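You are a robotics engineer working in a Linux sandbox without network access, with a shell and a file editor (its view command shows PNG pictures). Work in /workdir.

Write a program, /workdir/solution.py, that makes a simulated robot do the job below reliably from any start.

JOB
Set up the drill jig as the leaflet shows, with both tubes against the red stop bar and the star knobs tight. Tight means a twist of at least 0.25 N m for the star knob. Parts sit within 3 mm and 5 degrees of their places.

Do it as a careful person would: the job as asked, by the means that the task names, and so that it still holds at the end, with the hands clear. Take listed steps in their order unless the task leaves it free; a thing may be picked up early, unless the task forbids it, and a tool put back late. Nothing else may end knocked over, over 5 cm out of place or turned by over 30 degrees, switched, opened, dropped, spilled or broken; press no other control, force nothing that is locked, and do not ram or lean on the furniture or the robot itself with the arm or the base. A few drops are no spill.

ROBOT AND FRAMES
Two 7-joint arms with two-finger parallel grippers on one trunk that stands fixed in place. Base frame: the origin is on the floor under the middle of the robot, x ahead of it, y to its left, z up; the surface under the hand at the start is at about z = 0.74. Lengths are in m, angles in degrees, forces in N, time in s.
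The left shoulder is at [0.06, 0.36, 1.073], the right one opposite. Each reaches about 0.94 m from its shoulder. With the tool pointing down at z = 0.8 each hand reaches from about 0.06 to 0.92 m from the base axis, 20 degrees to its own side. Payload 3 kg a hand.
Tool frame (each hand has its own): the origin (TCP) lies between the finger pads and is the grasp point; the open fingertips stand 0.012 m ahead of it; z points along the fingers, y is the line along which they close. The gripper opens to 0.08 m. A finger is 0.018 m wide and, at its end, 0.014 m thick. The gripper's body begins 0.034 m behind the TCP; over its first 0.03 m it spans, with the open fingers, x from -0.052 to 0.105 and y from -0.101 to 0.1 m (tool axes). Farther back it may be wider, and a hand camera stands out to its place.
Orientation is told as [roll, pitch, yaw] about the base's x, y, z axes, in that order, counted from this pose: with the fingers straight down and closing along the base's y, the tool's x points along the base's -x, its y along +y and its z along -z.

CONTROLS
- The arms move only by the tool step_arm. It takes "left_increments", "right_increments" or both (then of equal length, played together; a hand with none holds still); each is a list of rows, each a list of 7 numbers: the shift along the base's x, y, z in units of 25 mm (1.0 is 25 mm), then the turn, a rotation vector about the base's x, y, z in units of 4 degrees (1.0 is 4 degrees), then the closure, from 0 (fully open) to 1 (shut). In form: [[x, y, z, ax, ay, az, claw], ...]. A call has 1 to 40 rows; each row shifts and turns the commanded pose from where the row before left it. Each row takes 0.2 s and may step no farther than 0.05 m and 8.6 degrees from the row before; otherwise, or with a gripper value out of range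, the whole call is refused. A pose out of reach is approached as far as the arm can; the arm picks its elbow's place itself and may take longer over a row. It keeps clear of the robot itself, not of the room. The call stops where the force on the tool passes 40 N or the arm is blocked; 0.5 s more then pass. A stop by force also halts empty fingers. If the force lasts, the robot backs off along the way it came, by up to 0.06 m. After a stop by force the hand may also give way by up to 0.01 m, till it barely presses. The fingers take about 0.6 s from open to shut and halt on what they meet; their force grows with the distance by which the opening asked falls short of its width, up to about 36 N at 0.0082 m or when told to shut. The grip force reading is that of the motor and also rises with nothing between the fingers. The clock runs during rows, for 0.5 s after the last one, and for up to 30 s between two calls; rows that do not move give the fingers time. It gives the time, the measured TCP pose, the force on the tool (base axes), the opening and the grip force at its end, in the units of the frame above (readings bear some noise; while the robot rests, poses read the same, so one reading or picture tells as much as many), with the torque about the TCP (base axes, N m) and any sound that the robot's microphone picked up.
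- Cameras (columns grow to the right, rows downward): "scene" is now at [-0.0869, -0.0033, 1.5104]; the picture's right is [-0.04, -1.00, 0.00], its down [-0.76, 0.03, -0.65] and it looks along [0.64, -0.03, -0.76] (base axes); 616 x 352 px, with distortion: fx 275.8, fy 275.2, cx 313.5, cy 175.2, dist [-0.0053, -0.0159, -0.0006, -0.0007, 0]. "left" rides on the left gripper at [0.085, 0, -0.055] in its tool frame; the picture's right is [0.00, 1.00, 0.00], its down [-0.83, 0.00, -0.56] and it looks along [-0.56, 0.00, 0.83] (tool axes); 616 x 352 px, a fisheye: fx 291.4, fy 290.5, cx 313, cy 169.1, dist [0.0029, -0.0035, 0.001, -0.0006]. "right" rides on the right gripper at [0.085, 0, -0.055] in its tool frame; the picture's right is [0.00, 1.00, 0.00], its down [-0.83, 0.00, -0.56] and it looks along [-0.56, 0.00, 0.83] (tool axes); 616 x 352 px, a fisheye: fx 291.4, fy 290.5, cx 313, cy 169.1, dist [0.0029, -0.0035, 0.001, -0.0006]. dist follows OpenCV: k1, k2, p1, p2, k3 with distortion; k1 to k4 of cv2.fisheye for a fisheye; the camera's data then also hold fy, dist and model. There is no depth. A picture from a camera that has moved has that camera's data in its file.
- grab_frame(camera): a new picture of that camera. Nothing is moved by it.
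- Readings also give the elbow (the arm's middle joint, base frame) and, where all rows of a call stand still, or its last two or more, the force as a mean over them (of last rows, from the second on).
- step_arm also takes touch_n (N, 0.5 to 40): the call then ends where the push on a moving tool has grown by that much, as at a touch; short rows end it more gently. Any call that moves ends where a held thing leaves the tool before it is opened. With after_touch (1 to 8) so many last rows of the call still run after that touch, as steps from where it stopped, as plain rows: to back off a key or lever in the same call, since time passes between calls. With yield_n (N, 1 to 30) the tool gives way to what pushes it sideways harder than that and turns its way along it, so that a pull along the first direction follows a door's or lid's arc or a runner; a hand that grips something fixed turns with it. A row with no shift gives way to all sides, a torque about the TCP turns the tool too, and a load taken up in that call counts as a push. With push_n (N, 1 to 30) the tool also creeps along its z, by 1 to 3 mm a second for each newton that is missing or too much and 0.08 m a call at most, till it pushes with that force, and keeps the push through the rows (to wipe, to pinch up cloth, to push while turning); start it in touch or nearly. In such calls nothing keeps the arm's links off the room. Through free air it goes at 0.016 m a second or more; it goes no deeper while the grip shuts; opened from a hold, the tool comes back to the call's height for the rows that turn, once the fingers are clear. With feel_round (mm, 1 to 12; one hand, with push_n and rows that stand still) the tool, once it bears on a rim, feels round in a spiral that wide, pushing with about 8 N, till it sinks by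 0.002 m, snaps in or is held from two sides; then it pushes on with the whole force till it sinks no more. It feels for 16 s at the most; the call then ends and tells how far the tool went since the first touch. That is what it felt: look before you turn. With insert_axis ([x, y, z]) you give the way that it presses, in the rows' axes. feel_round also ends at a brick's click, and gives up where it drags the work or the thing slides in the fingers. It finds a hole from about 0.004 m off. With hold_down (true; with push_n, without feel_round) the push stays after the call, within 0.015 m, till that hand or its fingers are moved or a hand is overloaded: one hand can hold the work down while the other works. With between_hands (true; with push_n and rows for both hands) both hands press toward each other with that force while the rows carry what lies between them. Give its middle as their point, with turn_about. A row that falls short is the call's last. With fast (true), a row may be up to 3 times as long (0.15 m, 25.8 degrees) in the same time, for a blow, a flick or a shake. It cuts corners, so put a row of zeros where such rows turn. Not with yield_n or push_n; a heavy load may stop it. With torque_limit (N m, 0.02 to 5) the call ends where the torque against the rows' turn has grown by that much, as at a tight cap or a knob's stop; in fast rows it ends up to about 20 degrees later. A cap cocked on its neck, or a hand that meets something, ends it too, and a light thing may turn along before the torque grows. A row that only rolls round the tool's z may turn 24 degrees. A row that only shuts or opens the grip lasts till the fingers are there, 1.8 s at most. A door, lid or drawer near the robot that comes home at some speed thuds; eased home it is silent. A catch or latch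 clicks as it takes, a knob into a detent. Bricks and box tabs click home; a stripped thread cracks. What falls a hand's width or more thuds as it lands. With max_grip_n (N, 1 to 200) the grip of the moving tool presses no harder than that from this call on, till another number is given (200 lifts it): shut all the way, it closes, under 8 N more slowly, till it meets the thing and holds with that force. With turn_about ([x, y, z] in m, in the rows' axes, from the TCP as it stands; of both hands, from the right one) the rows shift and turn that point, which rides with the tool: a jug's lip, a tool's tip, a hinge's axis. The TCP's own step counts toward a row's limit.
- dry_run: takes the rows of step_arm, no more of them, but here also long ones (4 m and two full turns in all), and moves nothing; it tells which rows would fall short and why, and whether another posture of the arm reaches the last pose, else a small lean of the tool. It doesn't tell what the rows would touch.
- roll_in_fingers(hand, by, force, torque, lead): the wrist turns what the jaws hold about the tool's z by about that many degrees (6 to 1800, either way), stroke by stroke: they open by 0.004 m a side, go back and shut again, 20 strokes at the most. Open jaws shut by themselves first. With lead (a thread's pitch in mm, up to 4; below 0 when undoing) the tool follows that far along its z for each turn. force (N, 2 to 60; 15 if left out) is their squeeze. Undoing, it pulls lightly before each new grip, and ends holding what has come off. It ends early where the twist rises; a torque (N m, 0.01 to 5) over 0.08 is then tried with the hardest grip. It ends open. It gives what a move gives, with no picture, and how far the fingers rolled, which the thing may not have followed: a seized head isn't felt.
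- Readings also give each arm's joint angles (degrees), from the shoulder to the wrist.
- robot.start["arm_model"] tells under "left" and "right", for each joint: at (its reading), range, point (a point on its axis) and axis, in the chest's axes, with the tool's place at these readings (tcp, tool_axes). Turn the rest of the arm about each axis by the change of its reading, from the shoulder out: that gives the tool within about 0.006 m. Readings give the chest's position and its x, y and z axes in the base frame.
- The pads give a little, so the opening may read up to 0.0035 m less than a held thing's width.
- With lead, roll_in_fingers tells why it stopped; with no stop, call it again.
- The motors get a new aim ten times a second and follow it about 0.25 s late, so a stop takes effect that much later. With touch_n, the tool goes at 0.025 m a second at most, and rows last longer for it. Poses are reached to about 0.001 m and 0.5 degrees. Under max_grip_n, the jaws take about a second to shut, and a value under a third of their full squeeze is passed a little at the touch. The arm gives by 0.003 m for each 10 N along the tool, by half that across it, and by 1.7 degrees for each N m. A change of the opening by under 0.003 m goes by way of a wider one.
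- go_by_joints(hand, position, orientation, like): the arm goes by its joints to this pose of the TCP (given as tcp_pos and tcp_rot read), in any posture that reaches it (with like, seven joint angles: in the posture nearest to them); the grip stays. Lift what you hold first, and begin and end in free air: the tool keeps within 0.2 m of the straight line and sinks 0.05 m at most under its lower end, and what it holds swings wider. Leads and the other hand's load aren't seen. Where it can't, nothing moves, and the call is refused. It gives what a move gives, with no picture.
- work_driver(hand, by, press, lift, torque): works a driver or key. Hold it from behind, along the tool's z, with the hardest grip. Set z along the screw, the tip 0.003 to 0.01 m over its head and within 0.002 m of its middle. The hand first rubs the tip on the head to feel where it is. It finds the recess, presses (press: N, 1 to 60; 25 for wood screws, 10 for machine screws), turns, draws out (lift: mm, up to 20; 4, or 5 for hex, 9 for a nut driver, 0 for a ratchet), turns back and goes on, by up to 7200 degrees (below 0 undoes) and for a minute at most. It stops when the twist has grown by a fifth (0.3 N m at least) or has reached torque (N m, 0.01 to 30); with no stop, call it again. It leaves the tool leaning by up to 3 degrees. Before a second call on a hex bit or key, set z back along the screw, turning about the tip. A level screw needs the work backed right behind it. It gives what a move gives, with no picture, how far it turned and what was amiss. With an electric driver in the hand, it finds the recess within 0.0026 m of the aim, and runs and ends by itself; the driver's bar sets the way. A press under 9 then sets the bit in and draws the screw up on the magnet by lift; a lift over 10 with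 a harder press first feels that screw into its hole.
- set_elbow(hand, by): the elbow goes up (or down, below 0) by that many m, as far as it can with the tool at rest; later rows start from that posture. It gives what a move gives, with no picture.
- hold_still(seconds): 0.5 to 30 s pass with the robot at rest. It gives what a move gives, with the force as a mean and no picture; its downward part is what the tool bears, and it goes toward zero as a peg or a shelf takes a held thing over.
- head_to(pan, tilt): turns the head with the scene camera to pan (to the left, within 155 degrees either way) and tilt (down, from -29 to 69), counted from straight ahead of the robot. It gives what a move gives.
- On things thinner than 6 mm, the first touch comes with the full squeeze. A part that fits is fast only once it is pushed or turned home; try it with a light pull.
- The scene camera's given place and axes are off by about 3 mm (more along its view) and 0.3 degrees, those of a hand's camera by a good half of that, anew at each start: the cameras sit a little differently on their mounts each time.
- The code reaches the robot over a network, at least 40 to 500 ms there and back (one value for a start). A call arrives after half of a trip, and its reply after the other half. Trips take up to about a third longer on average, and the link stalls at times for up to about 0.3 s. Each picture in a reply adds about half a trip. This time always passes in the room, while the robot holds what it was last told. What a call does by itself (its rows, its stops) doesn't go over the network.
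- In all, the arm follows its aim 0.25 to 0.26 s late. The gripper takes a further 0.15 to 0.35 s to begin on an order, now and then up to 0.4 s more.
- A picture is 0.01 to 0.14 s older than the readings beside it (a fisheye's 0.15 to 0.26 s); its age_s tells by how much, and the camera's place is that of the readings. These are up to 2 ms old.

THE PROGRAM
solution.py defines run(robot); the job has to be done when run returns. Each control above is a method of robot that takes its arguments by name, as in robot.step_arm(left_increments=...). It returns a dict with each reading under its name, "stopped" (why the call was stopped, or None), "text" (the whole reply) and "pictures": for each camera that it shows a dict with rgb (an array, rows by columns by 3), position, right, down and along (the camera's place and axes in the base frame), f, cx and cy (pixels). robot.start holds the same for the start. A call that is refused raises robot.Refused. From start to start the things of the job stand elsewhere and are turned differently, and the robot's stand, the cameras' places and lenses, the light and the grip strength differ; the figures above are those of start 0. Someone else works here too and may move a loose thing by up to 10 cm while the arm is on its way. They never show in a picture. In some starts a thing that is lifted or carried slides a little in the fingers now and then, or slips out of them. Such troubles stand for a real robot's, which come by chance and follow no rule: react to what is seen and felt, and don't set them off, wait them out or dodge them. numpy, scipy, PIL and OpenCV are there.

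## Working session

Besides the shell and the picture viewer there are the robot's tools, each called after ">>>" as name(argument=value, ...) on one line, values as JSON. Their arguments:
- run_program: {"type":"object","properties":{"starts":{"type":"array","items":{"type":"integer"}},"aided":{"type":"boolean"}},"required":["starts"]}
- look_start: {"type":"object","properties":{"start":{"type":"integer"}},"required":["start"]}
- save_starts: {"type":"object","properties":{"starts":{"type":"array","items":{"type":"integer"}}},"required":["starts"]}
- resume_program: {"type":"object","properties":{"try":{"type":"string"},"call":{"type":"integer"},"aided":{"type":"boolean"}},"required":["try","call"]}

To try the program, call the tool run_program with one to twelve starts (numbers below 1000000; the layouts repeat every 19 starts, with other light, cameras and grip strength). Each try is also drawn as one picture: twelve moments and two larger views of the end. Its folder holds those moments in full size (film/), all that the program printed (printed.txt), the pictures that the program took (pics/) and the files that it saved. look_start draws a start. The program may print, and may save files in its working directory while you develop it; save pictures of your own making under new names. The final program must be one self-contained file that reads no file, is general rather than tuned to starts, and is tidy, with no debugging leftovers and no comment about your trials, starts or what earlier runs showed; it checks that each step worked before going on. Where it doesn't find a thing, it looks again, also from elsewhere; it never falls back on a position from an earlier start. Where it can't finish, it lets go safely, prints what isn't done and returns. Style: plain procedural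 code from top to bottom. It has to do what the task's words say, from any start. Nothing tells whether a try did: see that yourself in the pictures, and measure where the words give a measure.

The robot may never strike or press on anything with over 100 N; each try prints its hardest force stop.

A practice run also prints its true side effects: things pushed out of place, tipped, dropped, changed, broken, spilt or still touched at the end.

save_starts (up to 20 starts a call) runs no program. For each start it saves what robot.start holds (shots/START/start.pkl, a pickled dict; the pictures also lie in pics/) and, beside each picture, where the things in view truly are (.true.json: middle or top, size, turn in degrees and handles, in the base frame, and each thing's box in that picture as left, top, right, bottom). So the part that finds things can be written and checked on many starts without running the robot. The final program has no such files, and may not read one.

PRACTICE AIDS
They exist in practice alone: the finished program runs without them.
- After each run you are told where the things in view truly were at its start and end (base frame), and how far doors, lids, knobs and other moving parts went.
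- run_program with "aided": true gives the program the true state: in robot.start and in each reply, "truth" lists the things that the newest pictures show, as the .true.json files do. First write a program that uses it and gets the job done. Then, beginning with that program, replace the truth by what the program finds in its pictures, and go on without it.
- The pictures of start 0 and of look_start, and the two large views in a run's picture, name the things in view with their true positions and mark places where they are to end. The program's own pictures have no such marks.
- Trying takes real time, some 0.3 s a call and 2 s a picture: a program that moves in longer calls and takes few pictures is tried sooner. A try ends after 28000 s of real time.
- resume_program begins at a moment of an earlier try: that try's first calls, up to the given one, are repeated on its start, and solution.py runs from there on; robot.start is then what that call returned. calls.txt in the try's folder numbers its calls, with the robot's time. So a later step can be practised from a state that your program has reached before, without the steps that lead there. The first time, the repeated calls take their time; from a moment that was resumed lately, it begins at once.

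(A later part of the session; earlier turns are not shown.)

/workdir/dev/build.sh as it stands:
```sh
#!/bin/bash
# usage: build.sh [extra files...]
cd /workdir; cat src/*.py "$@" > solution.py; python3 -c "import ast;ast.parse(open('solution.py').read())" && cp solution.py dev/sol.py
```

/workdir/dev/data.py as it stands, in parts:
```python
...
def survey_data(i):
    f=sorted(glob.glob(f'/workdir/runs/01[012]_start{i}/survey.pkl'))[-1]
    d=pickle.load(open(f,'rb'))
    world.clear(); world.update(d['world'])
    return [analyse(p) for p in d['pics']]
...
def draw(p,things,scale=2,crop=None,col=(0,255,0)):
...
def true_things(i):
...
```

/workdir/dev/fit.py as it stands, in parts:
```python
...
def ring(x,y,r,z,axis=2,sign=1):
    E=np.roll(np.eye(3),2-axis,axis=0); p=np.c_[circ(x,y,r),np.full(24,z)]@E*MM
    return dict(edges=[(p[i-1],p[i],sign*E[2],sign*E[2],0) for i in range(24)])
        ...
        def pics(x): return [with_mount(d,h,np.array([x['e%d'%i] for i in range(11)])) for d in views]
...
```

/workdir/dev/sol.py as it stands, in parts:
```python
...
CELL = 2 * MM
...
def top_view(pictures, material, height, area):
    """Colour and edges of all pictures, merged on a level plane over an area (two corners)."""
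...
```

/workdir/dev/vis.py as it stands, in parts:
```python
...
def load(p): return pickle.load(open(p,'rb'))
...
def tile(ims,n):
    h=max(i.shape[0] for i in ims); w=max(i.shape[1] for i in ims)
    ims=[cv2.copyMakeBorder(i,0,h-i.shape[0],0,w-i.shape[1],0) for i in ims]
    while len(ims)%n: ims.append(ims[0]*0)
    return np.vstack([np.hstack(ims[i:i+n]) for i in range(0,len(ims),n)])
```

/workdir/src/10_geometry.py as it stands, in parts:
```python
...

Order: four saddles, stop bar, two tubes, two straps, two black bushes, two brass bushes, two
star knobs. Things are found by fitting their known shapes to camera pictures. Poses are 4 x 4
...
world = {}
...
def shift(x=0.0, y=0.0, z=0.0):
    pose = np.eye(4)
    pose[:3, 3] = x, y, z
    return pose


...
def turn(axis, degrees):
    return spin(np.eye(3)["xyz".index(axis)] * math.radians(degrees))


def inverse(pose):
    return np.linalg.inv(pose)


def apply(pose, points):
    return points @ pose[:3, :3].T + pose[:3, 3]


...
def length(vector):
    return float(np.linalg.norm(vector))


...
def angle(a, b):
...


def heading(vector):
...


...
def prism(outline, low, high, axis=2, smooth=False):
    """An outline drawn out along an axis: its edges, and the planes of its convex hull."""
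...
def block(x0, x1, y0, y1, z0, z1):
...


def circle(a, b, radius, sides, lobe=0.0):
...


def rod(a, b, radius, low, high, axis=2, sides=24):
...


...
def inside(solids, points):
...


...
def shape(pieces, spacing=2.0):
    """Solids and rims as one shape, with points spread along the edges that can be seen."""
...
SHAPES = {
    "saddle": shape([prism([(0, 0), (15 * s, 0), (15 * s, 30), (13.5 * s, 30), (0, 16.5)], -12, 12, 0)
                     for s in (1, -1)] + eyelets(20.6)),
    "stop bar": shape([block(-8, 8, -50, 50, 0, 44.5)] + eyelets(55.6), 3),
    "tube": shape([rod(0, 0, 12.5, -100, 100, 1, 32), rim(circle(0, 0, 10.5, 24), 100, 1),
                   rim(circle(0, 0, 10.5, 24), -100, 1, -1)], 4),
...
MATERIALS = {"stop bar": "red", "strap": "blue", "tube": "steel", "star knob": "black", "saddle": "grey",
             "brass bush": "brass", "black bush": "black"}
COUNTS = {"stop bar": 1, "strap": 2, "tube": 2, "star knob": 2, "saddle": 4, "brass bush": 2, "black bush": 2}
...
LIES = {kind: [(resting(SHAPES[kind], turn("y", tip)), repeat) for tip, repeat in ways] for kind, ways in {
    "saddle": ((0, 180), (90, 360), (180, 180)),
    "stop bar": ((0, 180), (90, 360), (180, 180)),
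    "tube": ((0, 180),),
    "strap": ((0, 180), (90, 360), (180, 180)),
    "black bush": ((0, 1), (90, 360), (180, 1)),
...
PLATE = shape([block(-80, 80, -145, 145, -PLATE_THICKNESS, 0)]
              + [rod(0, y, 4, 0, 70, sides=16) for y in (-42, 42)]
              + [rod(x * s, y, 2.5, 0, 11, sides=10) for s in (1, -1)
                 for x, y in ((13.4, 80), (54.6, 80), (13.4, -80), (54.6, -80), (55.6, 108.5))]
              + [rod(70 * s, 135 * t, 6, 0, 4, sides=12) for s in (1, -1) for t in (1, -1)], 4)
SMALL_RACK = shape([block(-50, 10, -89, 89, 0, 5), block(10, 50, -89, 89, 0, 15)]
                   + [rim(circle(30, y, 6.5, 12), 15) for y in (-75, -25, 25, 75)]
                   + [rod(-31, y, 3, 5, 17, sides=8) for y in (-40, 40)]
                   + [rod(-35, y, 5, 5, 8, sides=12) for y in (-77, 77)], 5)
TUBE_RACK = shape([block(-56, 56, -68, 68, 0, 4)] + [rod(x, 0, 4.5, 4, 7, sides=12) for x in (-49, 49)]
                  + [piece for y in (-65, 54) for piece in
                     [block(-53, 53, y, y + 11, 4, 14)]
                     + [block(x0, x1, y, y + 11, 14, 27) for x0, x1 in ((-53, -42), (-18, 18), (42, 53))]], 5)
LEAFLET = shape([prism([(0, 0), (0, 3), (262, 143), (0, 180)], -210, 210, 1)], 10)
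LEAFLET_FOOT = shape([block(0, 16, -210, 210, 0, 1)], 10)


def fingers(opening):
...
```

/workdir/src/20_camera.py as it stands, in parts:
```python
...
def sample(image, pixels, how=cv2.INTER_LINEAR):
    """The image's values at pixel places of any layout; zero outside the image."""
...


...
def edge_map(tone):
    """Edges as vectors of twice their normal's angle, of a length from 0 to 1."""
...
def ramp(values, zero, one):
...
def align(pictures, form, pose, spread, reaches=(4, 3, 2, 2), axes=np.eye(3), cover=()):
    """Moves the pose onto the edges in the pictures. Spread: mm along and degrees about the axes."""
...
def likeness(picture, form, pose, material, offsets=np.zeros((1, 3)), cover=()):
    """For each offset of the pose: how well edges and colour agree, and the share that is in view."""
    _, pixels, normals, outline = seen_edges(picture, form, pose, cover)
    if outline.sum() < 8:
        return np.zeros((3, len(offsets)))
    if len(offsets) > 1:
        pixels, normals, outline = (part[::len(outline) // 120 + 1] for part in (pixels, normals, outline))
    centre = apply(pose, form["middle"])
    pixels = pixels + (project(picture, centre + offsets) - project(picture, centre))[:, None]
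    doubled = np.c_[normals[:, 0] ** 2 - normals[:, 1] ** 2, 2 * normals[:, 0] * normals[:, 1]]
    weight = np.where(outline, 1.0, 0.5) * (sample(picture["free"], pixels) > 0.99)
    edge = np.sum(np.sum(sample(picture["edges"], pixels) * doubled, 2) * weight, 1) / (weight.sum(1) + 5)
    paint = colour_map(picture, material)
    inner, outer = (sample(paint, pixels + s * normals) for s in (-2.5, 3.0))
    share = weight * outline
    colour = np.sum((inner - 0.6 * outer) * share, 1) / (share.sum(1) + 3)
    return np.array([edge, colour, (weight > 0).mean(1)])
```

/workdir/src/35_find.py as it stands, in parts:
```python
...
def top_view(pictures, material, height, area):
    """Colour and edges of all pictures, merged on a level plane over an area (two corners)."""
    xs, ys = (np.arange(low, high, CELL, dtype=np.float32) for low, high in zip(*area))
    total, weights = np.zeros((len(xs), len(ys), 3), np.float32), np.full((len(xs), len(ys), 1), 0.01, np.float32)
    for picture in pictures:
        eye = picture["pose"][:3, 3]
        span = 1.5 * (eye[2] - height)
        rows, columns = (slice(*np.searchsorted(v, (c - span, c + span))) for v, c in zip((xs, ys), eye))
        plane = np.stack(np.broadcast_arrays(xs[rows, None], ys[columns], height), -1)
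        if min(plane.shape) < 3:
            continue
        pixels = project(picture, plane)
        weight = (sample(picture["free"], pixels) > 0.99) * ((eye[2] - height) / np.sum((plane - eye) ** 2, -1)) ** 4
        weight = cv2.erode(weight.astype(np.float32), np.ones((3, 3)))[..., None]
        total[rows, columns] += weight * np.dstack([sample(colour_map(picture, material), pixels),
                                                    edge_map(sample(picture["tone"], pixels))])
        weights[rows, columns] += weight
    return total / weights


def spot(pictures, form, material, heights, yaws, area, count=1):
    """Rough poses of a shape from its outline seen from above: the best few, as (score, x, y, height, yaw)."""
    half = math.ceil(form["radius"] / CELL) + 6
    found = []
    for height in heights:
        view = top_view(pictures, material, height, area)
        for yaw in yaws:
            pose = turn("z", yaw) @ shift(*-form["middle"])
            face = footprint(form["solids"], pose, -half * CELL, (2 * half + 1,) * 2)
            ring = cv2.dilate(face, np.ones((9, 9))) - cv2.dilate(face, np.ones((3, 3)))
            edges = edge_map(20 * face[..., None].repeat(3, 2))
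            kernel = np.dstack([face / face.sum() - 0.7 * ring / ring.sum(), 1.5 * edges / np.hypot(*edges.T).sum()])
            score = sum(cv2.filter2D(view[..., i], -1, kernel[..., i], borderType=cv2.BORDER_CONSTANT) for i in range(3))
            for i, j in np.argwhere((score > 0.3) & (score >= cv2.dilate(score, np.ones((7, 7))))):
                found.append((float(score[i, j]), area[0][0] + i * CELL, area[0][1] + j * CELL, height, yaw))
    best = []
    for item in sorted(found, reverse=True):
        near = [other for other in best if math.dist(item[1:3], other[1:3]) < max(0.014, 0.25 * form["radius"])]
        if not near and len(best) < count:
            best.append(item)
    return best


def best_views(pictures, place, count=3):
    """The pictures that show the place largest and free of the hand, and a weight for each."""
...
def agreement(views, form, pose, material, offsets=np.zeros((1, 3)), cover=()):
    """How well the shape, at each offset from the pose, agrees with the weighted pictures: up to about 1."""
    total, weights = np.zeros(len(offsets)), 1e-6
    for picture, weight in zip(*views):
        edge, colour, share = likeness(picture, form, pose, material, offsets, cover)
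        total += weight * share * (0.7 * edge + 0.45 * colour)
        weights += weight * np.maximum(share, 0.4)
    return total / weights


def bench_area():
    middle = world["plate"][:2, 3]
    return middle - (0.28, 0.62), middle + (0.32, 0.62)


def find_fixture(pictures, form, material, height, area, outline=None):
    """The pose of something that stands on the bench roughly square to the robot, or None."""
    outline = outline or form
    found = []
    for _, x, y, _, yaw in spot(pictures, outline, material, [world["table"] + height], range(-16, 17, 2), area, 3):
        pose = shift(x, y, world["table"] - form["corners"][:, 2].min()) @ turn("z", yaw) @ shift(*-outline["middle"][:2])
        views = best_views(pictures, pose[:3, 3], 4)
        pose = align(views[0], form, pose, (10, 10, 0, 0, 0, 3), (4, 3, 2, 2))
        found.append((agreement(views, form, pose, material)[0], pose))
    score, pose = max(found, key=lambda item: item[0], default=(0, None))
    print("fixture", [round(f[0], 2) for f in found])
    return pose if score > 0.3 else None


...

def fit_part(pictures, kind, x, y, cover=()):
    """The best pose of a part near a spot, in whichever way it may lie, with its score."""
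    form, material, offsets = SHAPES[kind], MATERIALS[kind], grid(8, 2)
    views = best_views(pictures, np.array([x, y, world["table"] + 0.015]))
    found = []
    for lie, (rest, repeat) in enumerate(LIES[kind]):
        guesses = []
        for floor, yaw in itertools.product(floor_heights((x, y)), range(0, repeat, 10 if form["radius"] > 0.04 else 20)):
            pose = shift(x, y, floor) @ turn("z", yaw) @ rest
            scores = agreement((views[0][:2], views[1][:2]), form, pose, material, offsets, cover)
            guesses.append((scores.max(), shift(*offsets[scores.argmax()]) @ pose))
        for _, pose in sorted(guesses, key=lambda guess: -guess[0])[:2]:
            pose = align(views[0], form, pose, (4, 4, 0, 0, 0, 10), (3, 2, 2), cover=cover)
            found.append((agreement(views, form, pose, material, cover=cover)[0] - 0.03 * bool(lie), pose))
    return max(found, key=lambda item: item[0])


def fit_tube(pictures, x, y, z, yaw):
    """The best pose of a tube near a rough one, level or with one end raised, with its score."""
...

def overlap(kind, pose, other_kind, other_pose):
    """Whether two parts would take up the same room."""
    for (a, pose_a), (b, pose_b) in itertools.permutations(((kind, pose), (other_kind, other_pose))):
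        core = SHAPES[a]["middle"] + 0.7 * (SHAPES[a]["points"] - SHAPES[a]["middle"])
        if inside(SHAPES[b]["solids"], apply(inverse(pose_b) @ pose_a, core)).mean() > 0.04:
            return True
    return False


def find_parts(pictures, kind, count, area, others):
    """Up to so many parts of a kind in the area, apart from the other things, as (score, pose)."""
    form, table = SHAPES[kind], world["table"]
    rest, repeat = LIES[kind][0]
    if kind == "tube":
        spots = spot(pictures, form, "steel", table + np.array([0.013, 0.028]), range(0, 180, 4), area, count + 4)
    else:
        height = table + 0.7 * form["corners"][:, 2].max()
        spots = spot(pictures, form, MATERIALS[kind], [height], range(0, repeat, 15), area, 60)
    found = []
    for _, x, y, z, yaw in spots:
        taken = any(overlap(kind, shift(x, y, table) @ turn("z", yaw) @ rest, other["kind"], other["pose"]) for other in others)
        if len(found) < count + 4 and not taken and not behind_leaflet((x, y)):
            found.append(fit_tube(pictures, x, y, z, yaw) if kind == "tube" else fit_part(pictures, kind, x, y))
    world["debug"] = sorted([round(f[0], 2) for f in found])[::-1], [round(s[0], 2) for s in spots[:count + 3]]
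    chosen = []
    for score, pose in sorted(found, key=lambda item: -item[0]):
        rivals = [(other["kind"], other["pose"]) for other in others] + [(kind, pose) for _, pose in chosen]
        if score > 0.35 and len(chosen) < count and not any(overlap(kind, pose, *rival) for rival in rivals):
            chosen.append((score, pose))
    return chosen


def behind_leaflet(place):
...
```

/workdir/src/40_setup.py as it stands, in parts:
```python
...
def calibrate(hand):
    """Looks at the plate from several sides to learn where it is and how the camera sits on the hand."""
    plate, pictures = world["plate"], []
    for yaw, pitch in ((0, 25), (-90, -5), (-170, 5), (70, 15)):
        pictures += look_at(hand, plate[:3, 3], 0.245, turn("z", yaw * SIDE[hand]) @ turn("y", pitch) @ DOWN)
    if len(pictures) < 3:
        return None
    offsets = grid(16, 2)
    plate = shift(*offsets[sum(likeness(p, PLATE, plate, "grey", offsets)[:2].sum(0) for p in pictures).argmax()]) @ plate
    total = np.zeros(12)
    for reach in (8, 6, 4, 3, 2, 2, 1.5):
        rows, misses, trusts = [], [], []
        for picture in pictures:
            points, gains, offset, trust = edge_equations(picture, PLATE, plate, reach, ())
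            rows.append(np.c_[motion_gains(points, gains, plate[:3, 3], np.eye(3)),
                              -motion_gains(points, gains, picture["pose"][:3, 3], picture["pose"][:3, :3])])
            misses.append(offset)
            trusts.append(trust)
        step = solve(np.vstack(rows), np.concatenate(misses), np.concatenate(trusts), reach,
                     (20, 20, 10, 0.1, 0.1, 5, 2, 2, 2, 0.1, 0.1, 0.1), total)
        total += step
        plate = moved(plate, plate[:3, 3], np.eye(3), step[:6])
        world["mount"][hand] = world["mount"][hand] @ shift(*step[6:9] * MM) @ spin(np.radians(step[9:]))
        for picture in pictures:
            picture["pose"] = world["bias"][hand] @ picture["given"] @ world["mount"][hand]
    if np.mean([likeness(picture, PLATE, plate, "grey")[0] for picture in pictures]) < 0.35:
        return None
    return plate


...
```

View /workdir/my/a.png

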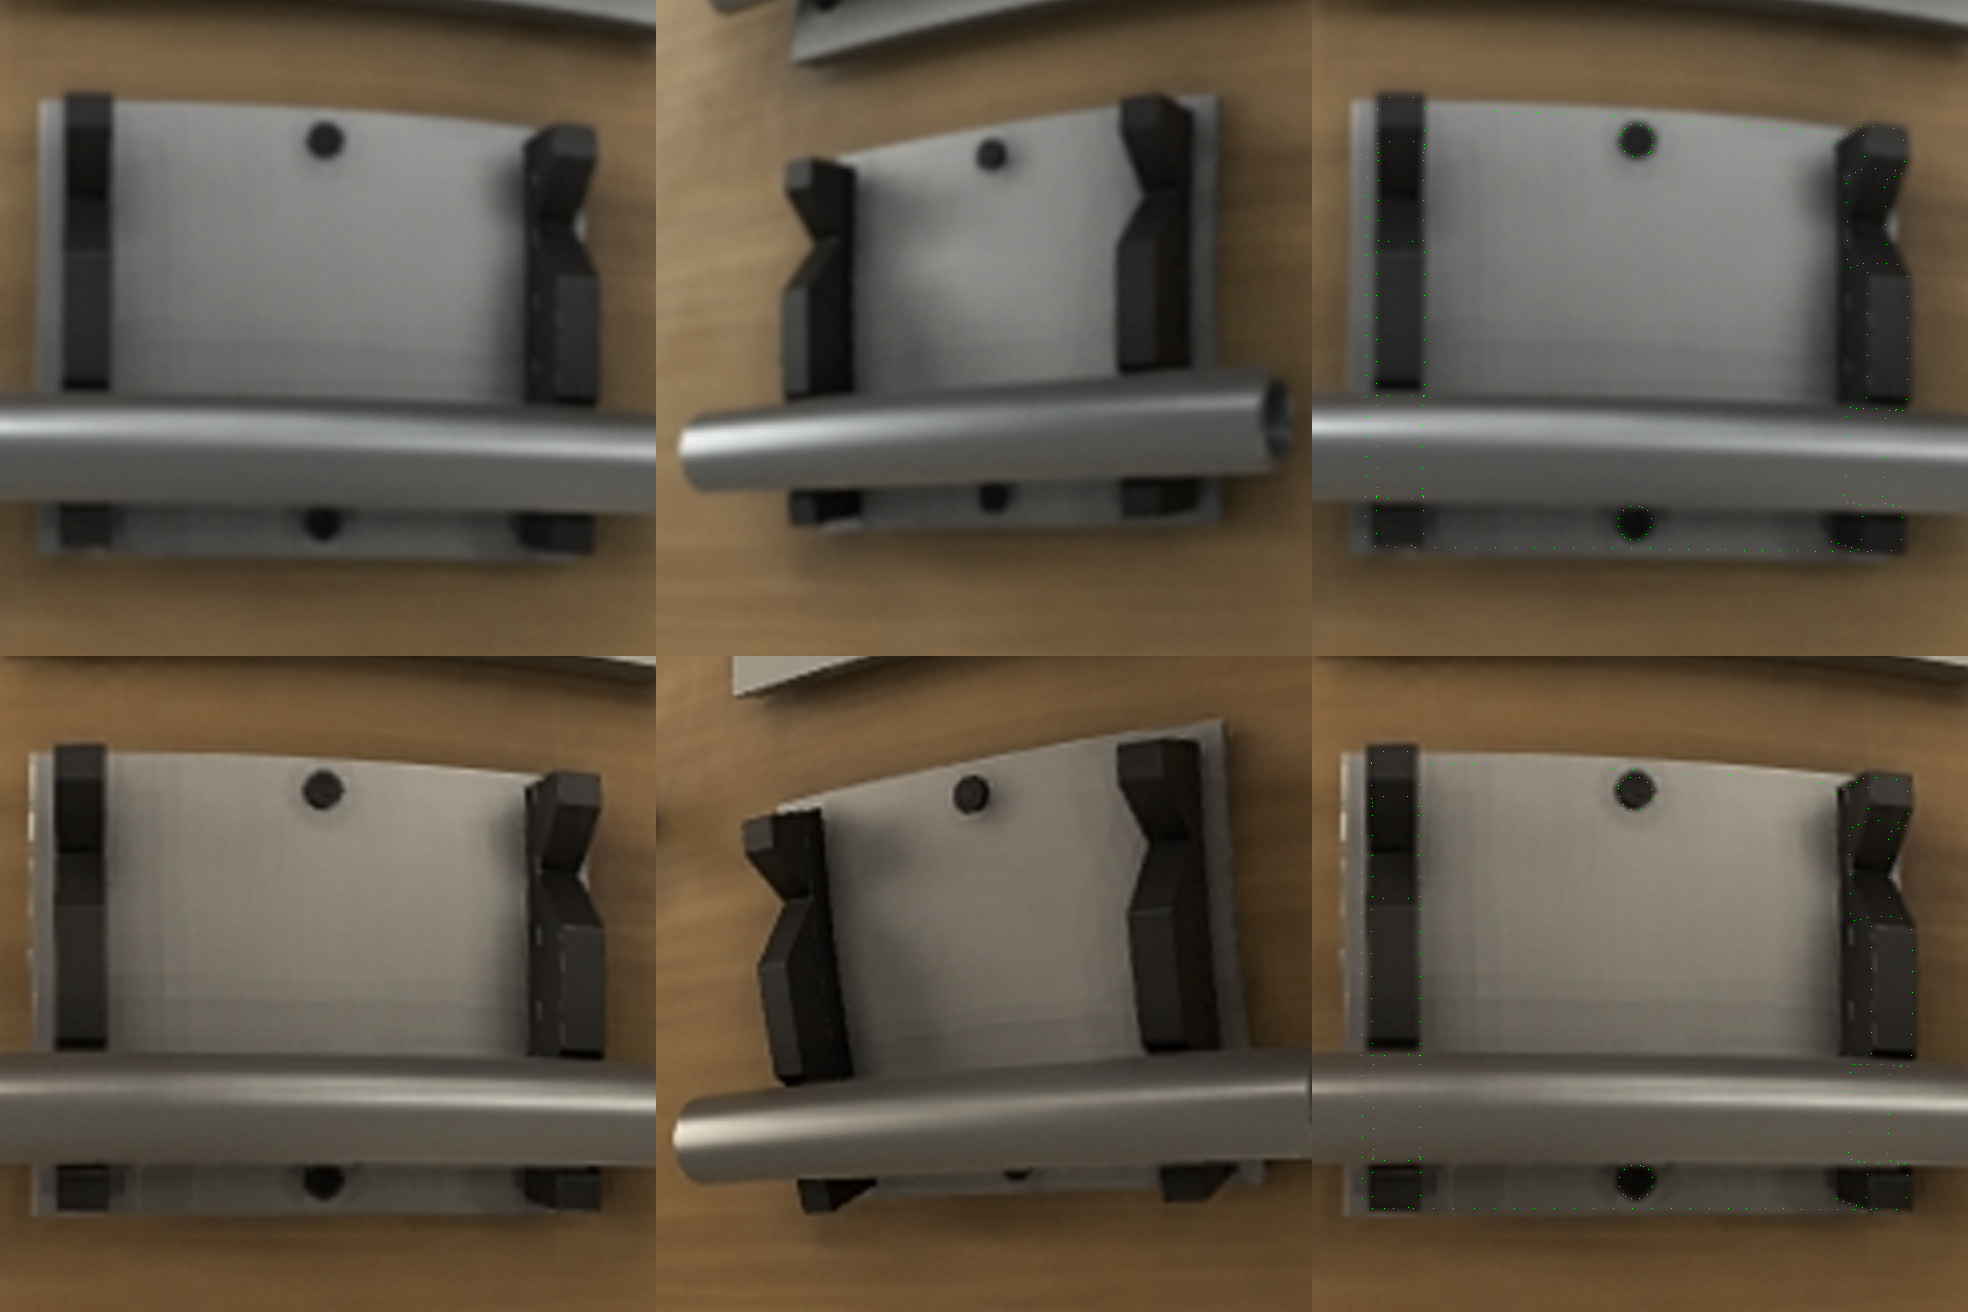

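```bash
cd /workdir && python3 - <<'E'
s=open('src/10_geometry.py').read()
i=s.index('TUBE_RACK = '); j=s.index('LEAFLET = ')
s=s[:i]+'''TUBE_RACK = shape([block(-57, 57, -68.5, 68.5, 0, 4)] + [rod(x, 0, 4.5, 4, 7, sides=12) for x in (-49, 49)]
                  + [prism([(z, s * x) for z, x in profile], y, y + 11, 1) for y in (-65, 54) for s in (1, -1)
                     for profile in ([(4, 53), (27, 53), (27, 44.7), (12.3, 30), (4, 30)],
                                     [(4, 0), (27, 0), (27, 15.3), (12.3, 30), (4, 30)])], 5)
'''+s[j:]
s=s.replace('''LEAFLET_FOOT = shape([block(0, 16, -210, 210, 0, 1)], 10)
''','''LEAFLET_FOOT = shape([block(0, 16, -210, 210, 0, 1)], 10)
SHAPES.update({"plate": PLATE, "small rack": SMALL_RACK, "tube rack": TUBE_RACK, "leaflet": LEAFLET})
''')
s=s.replace('''"brass bush": "brass", "black bush": "black"}''','''"brass bush": "brass", "black bush": "black", "plate": "grey", "small rack": "steel", "tube rack": "grey",
             "leaflet": "white"}''')
open('src/10_geometry.py','w').write(s)
s=open('src/35_find.py').read()
s=s.replace("1), 0.01, np.float32)","1), 1e-4, np.float32)")
i=s.index('def find_fixture'); j=s.index('def fit_part')
s=s[:i]+'''def overlap(kind, pose, things):
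    """Whether a part at this pose would take up the same room as one of the things."""
    for thing in things:
        for (a, pose_a), (b, pose_b) in itertools.permutations(((kind, pose), (thing["kind"], thing["pose"]))):
            core = SHAPES[a]["middle"] + 0.7 * (SHAPES[a]["points"] - SHAPES[a]["middle"])
            if inside(SHAPES[b]["solids"], apply(inverse(pose_b) @ pose_a, core)).mean() > 0.12:
                return True
    return False


def find_fixture(pictures, kind, area):
    """Finds something that stands on the bench roughly square to the robot, and adds it to the things."""
    form, material = SHAPES[kind], MATERIALS[kind]
    outline = LEAFLET_FOOT if kind == "leaflet" else form
    level = world["table"] + np.ptp(outline["solids"][0]["corners"][:, 2])
    best = (0.35, None)
    for _, x, y, _, yaw in spot(pictures, outline, material, [level], range(-20, 21, 2), area, 6):
        pose = shift(x, y, world["table"] - form["corners"][:, 2].min()) @ turn("z", yaw) @ shift(*-outline["middle"][:2])
        if not overlap(kind, pose, world["things"]):
            views = best_views(pictures, pose[:3, 3], 4)
            pose = align(views[0], form, pose, (10, 10, 0, 0, 0, 3))
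            best = max(best, (agreement(views, form, pose, material)[0], pose), key=lambda item: item[0])
    if best[1] is not None:
        world["things"].append({"kind": kind, "pose": best[1], "state": "fixed", "score": best[0]})
    return best[1]


def floor_heights(place):
    """The heights of the topmost level faces at the place on which something can stand."""
    heights = {world["table"]}
    for thing in world["things"]:
        if thing["state"] == "fixed" and thing["kind"] != "leaflet":
            local = apply(inverse(thing["pose"]), np.r_[place[:2], 0])[:2]
            for solid in SHAPES[thing["kind"]]["solids"]:
                low, high = solid["corners"].min(0), solid["corners"].max(0)
                if min(high[:2] - low[:2]) > 0.03 and all((local > low[:2]) & (local < high[:2])):
                    heights.add(thing["pose"][2, 3] + high[2])
    return sorted(heights)[-2:]


'''+s[j:]
i=s.index('def overlap(kind, pose, other_kind')
s=s[:i]+'''def find_parts(pictures, kind, count, area, others):
    """Up to so many parts of a kind in the area, apart from the other things."""
    form, table = SHAPES[kind], world["table"]
    rest, repeat = LIES[kind][0]
    if kind == "tube":
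        spots = spot(pictures, form, "steel", table + np.array([0.013, 0.028]), range(0, 180, 4), area, 20)
    else:
        height = table + 0.7 * form["corners"][:, 2].max()
        spots = spot(pictures, form, MATERIALS[kind], [height], range(0, repeat, 15), area, 60)
    found = []
    for _, x, y, z, yaw in spots:
        rough = shift(x, y, floor_heights((x, y))[-1]) @ turn("z", yaw) @ rest
        if len(found) < count + 4 and not overlap(kind, shift(x, y, z) @ turn("z", yaw) if kind == "tube" else rough, others):
            found.append(fit_tube(pictures, x, y, z, yaw) if kind == "tube" else fit_part(pictures, kind, x, y))
    world["debug"] = sorted([round(float(f[0]), 2) for f in found])[::-1], [round(s[0], 2) for s in spots[:count + 3]]
    chosen = []
    for score, pose in sorted(found, key=lambda item: -item[0]):
        if score > 0.35 and len(chosen) < count and not overlap(kind, pose, others + chosen):
            chosen.append({"kind": kind, "pose": pose, "state": "loose", "score": score})
    return chosen


'''
open('src/35_find.py','w').write(s)
E
dev/build.sh dev/exp_survey.py; cd dev; cat > t14.py <<'E'
from data import *
import time,sys
def check(i,pics,out):
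    t=time.time(); P=world['plate']
    world['things']=[{'kind':'plate','pose':P,'state':'fixed'}]
    fx=[find_fixture(pics[:1],'leaflet',bench_area()),find_fixture(pics[1:],'small rack',bench_area()),find_fixture(pics[1:],'tube rack',bench_area())]
    if fx[0] is not None:
        lf=world['things'][1]; lf['pose']=align(best_views(pics[1:],lf['pose'][:3,3],5)[0],LEAFLET,lf['pose'],(10,10,0,0,0,2),(10,6,4,3,2))
    line=f"{i}: fx "+str([round(float(t['score']),2) for t in world['things'][1:]])
    T=true_things(i)
    for kind,n in COUNTS.items():
        got=find_parts(pics[1:],kind,n,bench_area(),world['things']); world['things']+=got
        line+=f" | {kind[:6]} {world['debug'][0][:n+1]}"
        if len(got)<n: line+=' MISSING'
        for g in got:
            c=apply(g['pose'],SHAPES[kind]['middle'])
            cand=[(length(c-t['centre']),p,t) for k,p,t in T if k==kind.replace('brass','black')]
            d,p,t_=min(cand,key=lambda a:a[0])
            tilt=angle(g['pose'][:3,2],np.array([0,0,1.]))
            if kind=='tube': tilt=abs(90-angle(g['pose'][:3,1],np.array([0,0,1.])))
            dy=(heading(g['pose'][:3,1])-heading(p[:3,1])+90)%180-90 if kind in('saddle','strap','stop bar','tube') else 0
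            if d>0.005 or abs(dy)>4 or (abs(tilt-t_['tilt'])>5): 
                line+=f" BAD({np.round((c-t_['centre'])*1000).tolist()} dy{dy:.0f} tilt{tilt:.0f}/{t_['tilt']})"
                V=best_views(pics[1:],c,1)[0]; im=draw(V[0],[(SHAPES[kind],g['pose'])],4,(c,40)); cv2.putText(im,f'{i} {kind}',(3,15),0,0.5,(0,255,255)); out.append(im)
    print(line,round(time.time()-t,1),flush=True)
    pickle.dump(world['things'],open(f'/tmp/things{i}.pkl','wb'))
out=[]
for i in map(int,sys.argv[2:]): check(i,survey_data(i),out)
if out: cv2.imwrite(f'/workdir/my/{sys.argv[1]}.png',vis.tile(out,6))
E
export OMP_NUM_THREADS=1; (python3 t14.py a 0 1 2 3 4 5 6 7 8 9 > /tmp/a.txt 2>&1 &  python3 t14.py b 10 11 12 13 14 15 16 17 18 >/tmp/b.txt 2>&1; wait); cat /tmp/a.txt /tmp/b.txt
```

```text
0: fx [0.77, 0.84, 0.62] | stop b [0.84, 0.26] | strap [0.96, 0.9, 0.59] | tube [0.71, 0.71, 0.55] | star k [0.9, 0.88, 0.36] | saddle [0.32, 0.29, 0.26, 0.25, 0.25] MISSING | brass  [0.7, 0.68, 0.55] | black  [0.88, 0.67, 0.52] 12.8
1: fx [0.89, 0.83, 0.47] | stop b [0.87, 0.81] | strap [0.87, 0.85, 0.59] | tube [0.77, 0.75, 0.53] | star k [0.87, 0.77, 0.32] | saddle [0.25, 0.25, 0.25, 0.25, 0.24] MISSING | brass  [0.71, 0.7, 0.56] | black  [0.76, 0.67, 0.48] 12.7
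2: fx [0.89, 0.86, 0.43] | stop b [0.91, 0.22] | strap [0.87, 0.83, 0.6] | tube [0.69, 0.66, 0.54] | star k [0.89, 0.78, 0.33] | saddle [0.51, 0.36, 0.25, 0.25, 0.25] MISSING BAD([-43.0, -512.0, -2.0] dy-30 tilt180/0) | brass  [0.72, 0.69, 0.51] | black  [0.79, 0.75, 0.52] 12.6
3: fx [0.9, 0.87, 0.51] | stop b [0.19, 0.18] MISSING | strap [0.96, 0.89, 0.58] | tube [0.73, 0.57, 0.48] BAD([-268.0, -71.0, 35.0] dy1 tilt2/0) BAD([-275.0, -116.0, 5.0] dy-3 tilt10/0) | star k [0.9, 0.85, 0.33] | saddle [0.64, 0.31, 0.25, 0.25, 0.25] MISSING | brass  [0.75, 0.74, 0.24] | black  [0.84, 0.77, 0.5] 12.8
4: fx [0.78, 0.8, 0.64] | stop b [0.92, 0.19] | strap [0.92, 0.9, 0.59] | tube [0.85, 0.75, 0.5] | star k [0.87, 0.87, 0.36] | saddle [0.29, 0.25, 0.25, 0.24, 0.24] MISSING | brass  [0.55, 0.52, 0.45] | black  [0.49, 0.44, 0.43] MISSING 12.4
5: fx [0.83, 0.79, 0.65] | stop b [0.92, 0.18] | strap [0.94, 0.93, 0.58] | tube [0.77, 0.75, 0.5] BAD([-1.0, -0.0, 1.0] dy1 tilt1/31) | star k [0.92, 0.81, 0.33] | saddle [0.26, 0.26, 0.25, 0.25, 0.25] MISSING | brass  [0.77, 0.68, 0.53] | black  [0.82, 0.79, 0.51] 12.2
6: fx [0.89, 0.86, 0.48] | stop b [0.23, 0.18] MISSING | strap [0.9, 0.85, 0.58] | tube [0.74, 0.72, 0.46] | star k [0.86, 0.82, 0.33] | saddle [0.69, 0.25, 0.25, 0.25, 0.25] MISSING | brass  [0.77, 0.68, 0.19] | black  [0.79, 0.68, 0.5] 12.3
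7: fx [0.84, 0.81, 0.59] | stop b [0.93, 0.93] | strap [0.92, 0.86, 0.58] | tube [0.79, 0.73, 0.49] BAD([2.0, 0.0, 1.0] dy-0 tilt1/12) | star k [0.87, 0.87, 0.32] | saddle [0.31, 0.25, 0.25, 0.25, 0.25] MISSING | brass  [0.76, 0.75, 0.56] | black  [0.78, 0.77, 0.51] 12.2
8: fx [0.94, 0.74, 0.63] | stop b [0.18, 0.17] MISSING | strap [0.99, 0.9, 0.58] | tube [0.55, 0.52, 0.51] BAD([-184.0, -114.0, 9.0] dy-4 tilt9/0) BAD([-118.0, -297.0, -10.0] dy87 tilt2/0) | star k [0.86, 0.84, 0.3] | saddle [0.4, 0.31, 0.25, 0.24, 0.24] MISSING BAD([-70.0, -648.0, -4.0] dy80 tilt90/0) | brass  [0.79, 0.7, 0.55] | black  [0.81, 0.76, 0.55] 12.8
9: fx [0.9, 0.74, 0.67] | stop b [0.84, 0.19] | strap [0.87, 0.76, 0.54] | tube [0.78, 0.71, 0.54] | star k [0.88, 0.85, 0.31] | saddle [0.3, 0.25, 0.25, 0.25, 0.25] MISSING | brass  [0.72, 0.7, 0.56] | black  [0.83, 0.74, 0.51] 12.6
10: fx [0.81, 0.87, 0.48] | stop b [0.19, 0.18] MISSING | strap [0.91, 0.89, 0.58] | tube [0.78, 0.51, 0.5] BAD([-188.0, -301.0, -13.0] dy-86 tilt9/0) | star k [0.93, 0.9, 0.3] | saddle [0.3, 0.27, 0.25, 0.25, 0.24] MISSING | brass  [0.76, 0.73, 0.54] | black  [0.9, 0.88, 0.54] 13.0
11: fx [0.89, 0.79, 0.65] | stop b [0.88, 0.33] | strap [0.86, 0.83, 0.51] | tube [0.76, 0.55, 0.42] BAD([2.0, -31.0, 1.0] dy-0 tilt1/124) | star k [0.81, 0.8, 0.3] | saddle [0.27, 0.26, 0.26, 0.25, 0.25] MISSING | brass  [0.71, 0.68, 0.58] | black  [0.76, 0.73, 0.5] 13.0
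12: fx [0.87, 0.84, 0.46] | stop b [0.89, 0.18] | strap [0.91, 0.91, 0.59] | tube [0.77, 0.76, 0.53] | star k [0.87, 0.85, 0.45] | saddle [0.31, 0.25, 0.25, 0.24, 0.24] MISSING | brass  [0.75, 0.7, 0.19] | black  [0.71, 0.55, 0.5] MISSING 12.8
13: fx [0.91, 0.84, 0.48] | stop b [0.2, 0.19] MISSING | strap [0.9, 0.84, 0.59] | tube [0.76, 0.72, 0.49] | star k [0.91, 0.87, 0.38] | saddle [0.26, 0.25, 0.25, 0.25, 0.24] MISSING | brass  [0.76, 0.66, 0.5] | black  [0.8, 0.69, 0.5] 12.4
14: fx [0.83, 0.8, 0.64] | stop b [0.91, 0.65] | strap [0.91, 0.84, 0.59] | tube [0.83, 0.74, 0.59] BAD([1.0, 1.0, -1.0] dy-1 tilt1/16) | star k [0.86, 0.84, 0.39] | saddle [0.54, 0.25, 0.25, 0.24, 0.24] MISSING BAD([-278.0, -807.0, -3.0] dy14 tilt0/0) | brass  [0.81, 0.58, 0.2] | black  [0.75, 0.53, 0.5] BAD([138.0, 450.0, -2.0] dy0 tilt0/0) 11.9
15: fx [0.87, 0.83, 0.66] | stop b [0.82, 0.22] | strap [0.93, 0.9, 0.52] | tube [0.81, 0.76, 0.45] | star k [0.92, 0.9, 0.28] | saddle [0.61, 0.27, 0.26, 0.25, 0.25] MISSING | brass  [0.64, 0.58, 0.21] | black  [0.76, 0.75, 0.51] 12.4
16: fx [0.89, 0.83, 0.66] | stop b [0.81, 0.21] | strap [0.89, 0.76, 0.58] | tube [0.86, 0.46, 0.45] BAD([-215.0, -303.0, -16.0] dy-88 tilt8/0) | star k [0.88, 0.81, 0.29] | saddle [0.3, 0.26, 0.25, 0.24, 0.24] MISSING | brass  [0.72, 0.63, 0.54] | black  [0.91, 0.83, 0.51] 12.2
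17: fx [0.83, 0.82, 0.55] | stop b [0.45, 0.2] BAD([19.0, -6.0, -15.0] dy3 tilt90/0) | strap [0.9, 0.84, 0.59] | tube [0.73, 0.65, 0.62] BAD([218.0, 219.0, -10.0] dy1 tilt1/0) | star k [0.91, 0.88, 0.29] | saddle [0.66, 0.35, 0.25, 0.25, 0.24] MISSING | brass  [0.66, 0.61, 0.59] | black  [0.86, 0.78, 0.47] 12.1
18: fx [0.86, 0.79, 0.48] | stop b [0.9, 0.18] | strap [0.85, 0.74, 0.58] | tube [0.76, 0.54, 0.49] BAD([-15.0, -299.0, -16.0] dy88 tilt1/0) | star k [0.9, 0.87, 0.34] | saddle [0.45, 0.33, 0.25, 0.25, 0.25] MISSING BAD([-109.0, -619.0, -3.0] dy-56 tilt0/0) | brass  [0.72, 0.7, 0.22] | black  [0.75, 0.69, 0.5] 12.6
```

```bash
cd /workdir/dev; cat > t15.py <<'E'
from data import *
ims=[]
for i,kind in ((0,'saddle'),(3,'stop bar'),(8,'tube'),(3,'tube'),(4,'black bush'),(10,'tube')):
    pics=survey_data(i); world['things']=pickle.load(open(f'/tmp/things{i}.pkl','rb'))[:4]
    form=SHAPES[kind]; area=bench_area()
    h=world['table']+(0.7*form['corners'][:,2].max() if kind!='tube' else 0.028)
    v=top_view(pics[1:],MATERIALS[kind],h,area)
    sp=spot(pics[1:],form,MATERIALS[kind],[h],range(0,LIES[kind][0][1],15 if kind!='tube' else 4),area,12)
    im=np.dstack([v[...,0],np.hypot(v[...,1],v[...,2]),v[...,0]])*255
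    im=im.clip(0,255).astype(np.uint8)[::-1,::-1].copy()
    for s,x,y,_,yaw in sp:
        u=im.shape[1]-1-int((y-area[0][1])/CELL); w=im.shape[0]-1-int((x-area[0][0])/CELL)
        cv2.circle(im,(u,w),2,(0,0,255),-1); cv2.putText(im,'%.2f'%s,(u+4,w+4),0,0.45,(0,255,255),1)
    ims.append(im)
cv2.imwrite('/workdir/my/a.png',vis.tile(ims,3))
E
python3 t15.py
```

```text
(no output)
```

View /workdir/my/a.png

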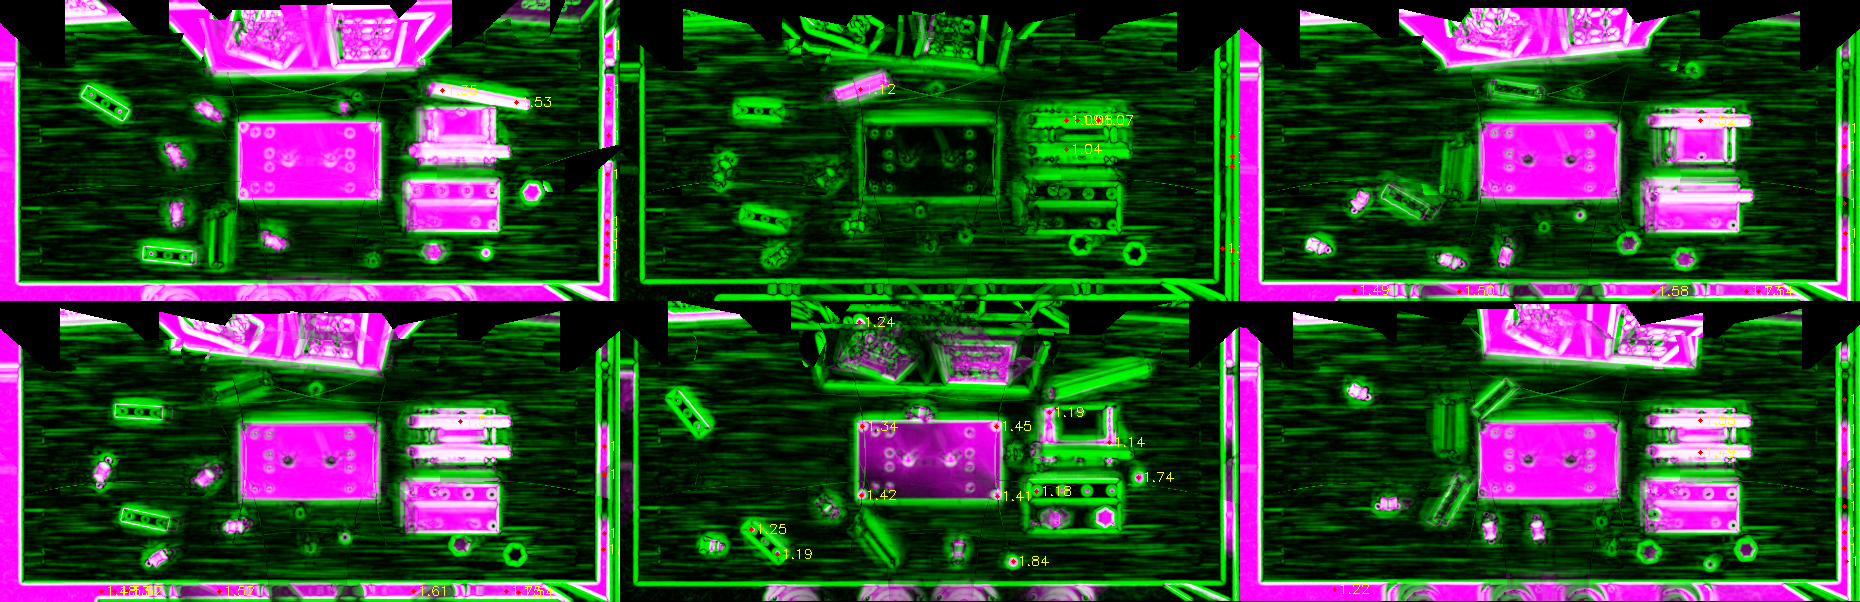

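```bash
cd /workdir && python3 - <<'E'
s=open('src/35_find.py').read()
old=s[s.index('            kernel = np.dstack([face'):s.index('            for i, j in np.argwhere')]
new='''            inner, outer, *lines = (
                cv2.filter2D(view[..., layer], -1, kernel, borderType=cv2.BORDER_REPLICATE) for layer, kernel in
                ((0, face / face.sum()), (0, ring / ring.sum()), (1, edges[..., 0]), (2, edges[..., 1])))
            score = inner * (1 - 0.7 * outer + (2 if half > 40 else 0.5) * sum(lines) / np.hypot(*edges.T).sum())
'''
s=s.replace(old,new)
s=s.replace("(score > 0.3)","(score > 0.15)")
s=s.replace("return middle - (0.28, 0.62), middle + (0.32, 0.62)","return middle - (0.25, 0.595), middle + (0.3, 0.595)")
s=s.replace("range(0, repeat, 15), area, 60)","range(0, repeat, 12), area, 60)")
s=s.replace("edge_map(sample(picture[\"tone\"], pixels))","edge_map(0.5 * sample(picture[\"tone\"], pixels))")
s=s.replace('''        edge, colour, share = likeness(picture, form, pose, material, offsets, cover)
        total += weight * share * (0.7 * edge + 0.45 * colour)
''','''        edge, inner, outer, share = likeness(picture, form, pose, material, offsets, cover)
        total += weight * share * (0.7 * edge + 0.45 * (inner - 0.6 * outer)) * ramp(inner, -0.1, 0.35)
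''')
open('src/35_find.py','w').write(s)
s=open('src/20_camera.py').read()
old=s[s.index('    inner, outer = (sample(paint'):]
new='''    share = weight * outline
    inner, outer = (np.sum(sample(paint, pixels + s * normals) * share, 1) / (share.sum(1) + 3) for s in (-2.5, 3.0))
    return np.array([edge, inner, outer, (weight > 0).mean(1)])


'''
s=s.replace(old,new).replace("np.zeros((3, len(offsets)))","np.zeros((4, len(offsets)))").replace("how well edges and colour agree, and the share that is in view.","how well the edges agree, the colour inside and outside, and the share in view.")
open('src/20_camera.py','w').write(s)
s=open('src/40_setup.py').read()
s=s.replace('''offsets[sum(likeness(p, PLATE, plate, "grey", offsets)[:2].sum(0) for p in pictures).argmax()]''','''offsets[agreement((pictures, np.ones(4)), PLATE, plate, "grey", offsets).argmax()]''')
open('src/40_setup.py','w').write(s)
E
dev/build.sh dev/exp_survey.py; cd dev; sed -i "s/(abs(tilt-t_\['tilt'\])>5)/(abs(tilt-t_['tilt'])>5 and kind!='tube')/" t14.py
cat > run14.sh <<'E'
export OMP_NUM_THREADS=1; rm -f ../my/a.png ../my/b.png; (python3 t14.py a 0 1 2 3 4 5 6 7 8 9 > /tmp/a.txt 2>&1 &  python3 t14.py b 10 11 12 13 14 15 16 17 18 >/tmp/b.txt 2>&1; wait); cat /tmp/a.txt /tmp/b.txt | sed 's/0\.\([0-9]\)/.\1/g; s/, / /g'
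E
bash run14.sh
```

```text
0: fx [.77 .84 .62] | stop b [.84 .84] | strap [.96 .9 .83] | tube [.72 .71 .65] BAD([3.0 .0 -4.0] dy2 tilt2/0) | star k [.88 .88 .36] | saddle [.65 .61 .58 .51 .39] | brass  [.7 .68] | black  [.89 .67 .52] 14.8
1: fx [.89 .83 .47] | stop b [.88 .7] | strap [.87 .85 .73] | tube [.77 .75 .57] | star k [.85 .65 .31] | saddle [.62 .6 .57 .49 .38] | brass  [.71 .7 .07] | black  [.67 .65 .47] 13.9
2: fx [.89 .86 .43] | stop b [.91 .55] | strap [.87 .83 .56] | tube [.69 .66 .57] | star k [.87 .76 .33] | saddle [.63 .61 .61 .56 .38] | brass  [.72 .69] | black  [.79 .64 .52] 14.1
3: fx [.9 .87 .51] | stop b [.89 .68] | strap [.96 .96 .94] | tube [.78 .76 .54] | star k [.86 .85 .35] | saddle [.64 .63 .62 .57 .41] | brass  [.76 .74] | black  [.84 .76 .54] 13.9
4: fx [.79 .8 .64] | stop b [.92 .61] | strap [.92 .9 .69] | tube [.85 .75 .62] | star k [.87 .86 .38] | saddle [.68 .63 .63 .57 .33] BAD([-2.0 -1.0 -2.0] dy-6 tilt0/0) | brass  [.55 .45 .08] | black  [.86 .79 .51] 14.5
5: fx [.84 .82 .65] | stop b [.92 .52] | strap [.94 .92 .6] | tube [.77 .75 .59] | star k [.92 .81 .32] | saddle [.6 .57 .53 .43 .3] MISSING | brass  [.76 .68 .09] | black  [.81 .76 .5] 14.4
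6: fx [.89 .86 .48] | stop b [.81 .48] | strap [.9 .85 .63] | tube [.74 .72 .59] | star k [.85 .82 .31] | saddle [.68 .66 .59 .58 .41] | brass  [.78 .68 .06] | black  [.86 .69 .5] 13.9
7: fx [.84 .81 .59] | stop b [.93 .72] | strap [.92 .92 .78] | tube [.79 .73 .54] | star k [.87 .87 .35] | saddle [.63 .62 .59 .58 .36] | brass  [.76 .75 .09] | black  [.76 .7 .51] 14.0
8: fx [.94 .74 .63] | stop b [.89 .89] | strap [.99 .97 .9] | tube [.77 .56 .55] BAD([-61.0 89.0 1.0] dy-85 tilt6/0) | star k [.82 .81 .34] | saddle [.71 .63 .63 .58 .37] | brass  [.79 .7 .08] | black  [.81 .77 .55] 14.0
9: fx [.9 .74 .66] | stop b [.82 .59] | strap [.87 .8 .75] | tube [.75 .7 .59] | star k [.88 .84 .3] | saddle [.69 .64 .61 .58 .4] | brass  [.72 .7 .13] | black  [.83 .74 .48] 13.2
10: fx [.81 .87 .48] | stop b [.86 .85] | strap [.91 .89 .55] | tube [.78 .75 .55] | star k [.89 .88 .41] | saddle [.67 .64 .58 .57 .39] | brass  [.76 .73 .07] | black  [.9 .88 .55] 14.6
11: fx [.89 .79 .65] | stop b [.88 .63] | strap [.83 .82 .51] | tube [.76 .66 .57] BAD([4.0 1.0 3.0] dy2 tilt2/124) | star k [.79 .78 .41] | saddle [.64 .59 .58 .54 .34] | brass  [.71 .68 .12] | black  [.76 .5 .48] BAD([429.0 369.0 -3.0] dy0 tilt90/0) 13.9
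12: fx [.87 .84 .46] | stop b [.89 .85] | strap [.91 .91 .91] | tube [.77 .76 .54] | star k [.87 .85 .31] | saddle [.72 .64 .63 .63 .38] | brass  [.75 .7 .07] | black  [.71 .54 .5] BAD([63.0 -3.0 -1.0] dy0 tilt180/0) 14.3
13: fx [.91 .84 .48] | stop b [.91 .71] | strap [.9 .83 .66] | tube [.76 .72 .59] | star k [.91 .85 .32] | saddle [.71 .67 .54 .5 .39] BAD([3.0 .0 -1.0] dy-5 tilt0/0) | brass  [.76 .66 .09] | black  [.78 .49 .49] BAD([464.0 392.0 -3.0] dy0 tilt90/0) 14.2
14: fx [.83 .8 .64] | stop b [.91 .67] | strap [.9 .75 .42] | tube [.83 .74 .59] | star k [.84 .83 .38] | saddle [.67 .63 .61 .53 .35] | brass  [.81 .58] | black  [.81 .75 .53] 13.9
15: fx [.87 .83 .66] | stop b [.82 .81] | strap [.93 .9 .5] | tube [.81 .76 .54] | star k [.92 .9 .37] | saddle [.62 .62 .61 .59 .39] | brass  [.64 .57 .11] | black  [.75 .66 .51] 14.5
16: fx [.89 .83 .66] | stop b [.82 .81] | strap [.89 .6 .59] | tube [.86 .76 .54] | star k [.87 .8 .41] | saddle [.64 .64 .58 .48 .38] | brass  [.72 .63 .06] | black  [.9 .83 .51] 14.1
17: fx [.83 .81 .55] | stop b [.87 .84] | strap [.9 .84 .43] | tube [.73 .66 .64] BAD([3.0 2.0 -4.0] dy-2 tilt2/12) | star k [.91 .88 .31] | saddle [.66 .62 .55 .55 .38] | brass  [.66 .61 .05] | black  [.86 .78 .46] 13.9
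18: fx [.86 .79 .48] | stop b [.9 .54] | strap [.85 .76 .74] | tube [.76 .74 .55] | star k [.9 .87 .31] | saddle [.62 .62 .58 .55 .37] | brass  [.72 .7 .1] | black  [.69 .69 .48] 13.9
```

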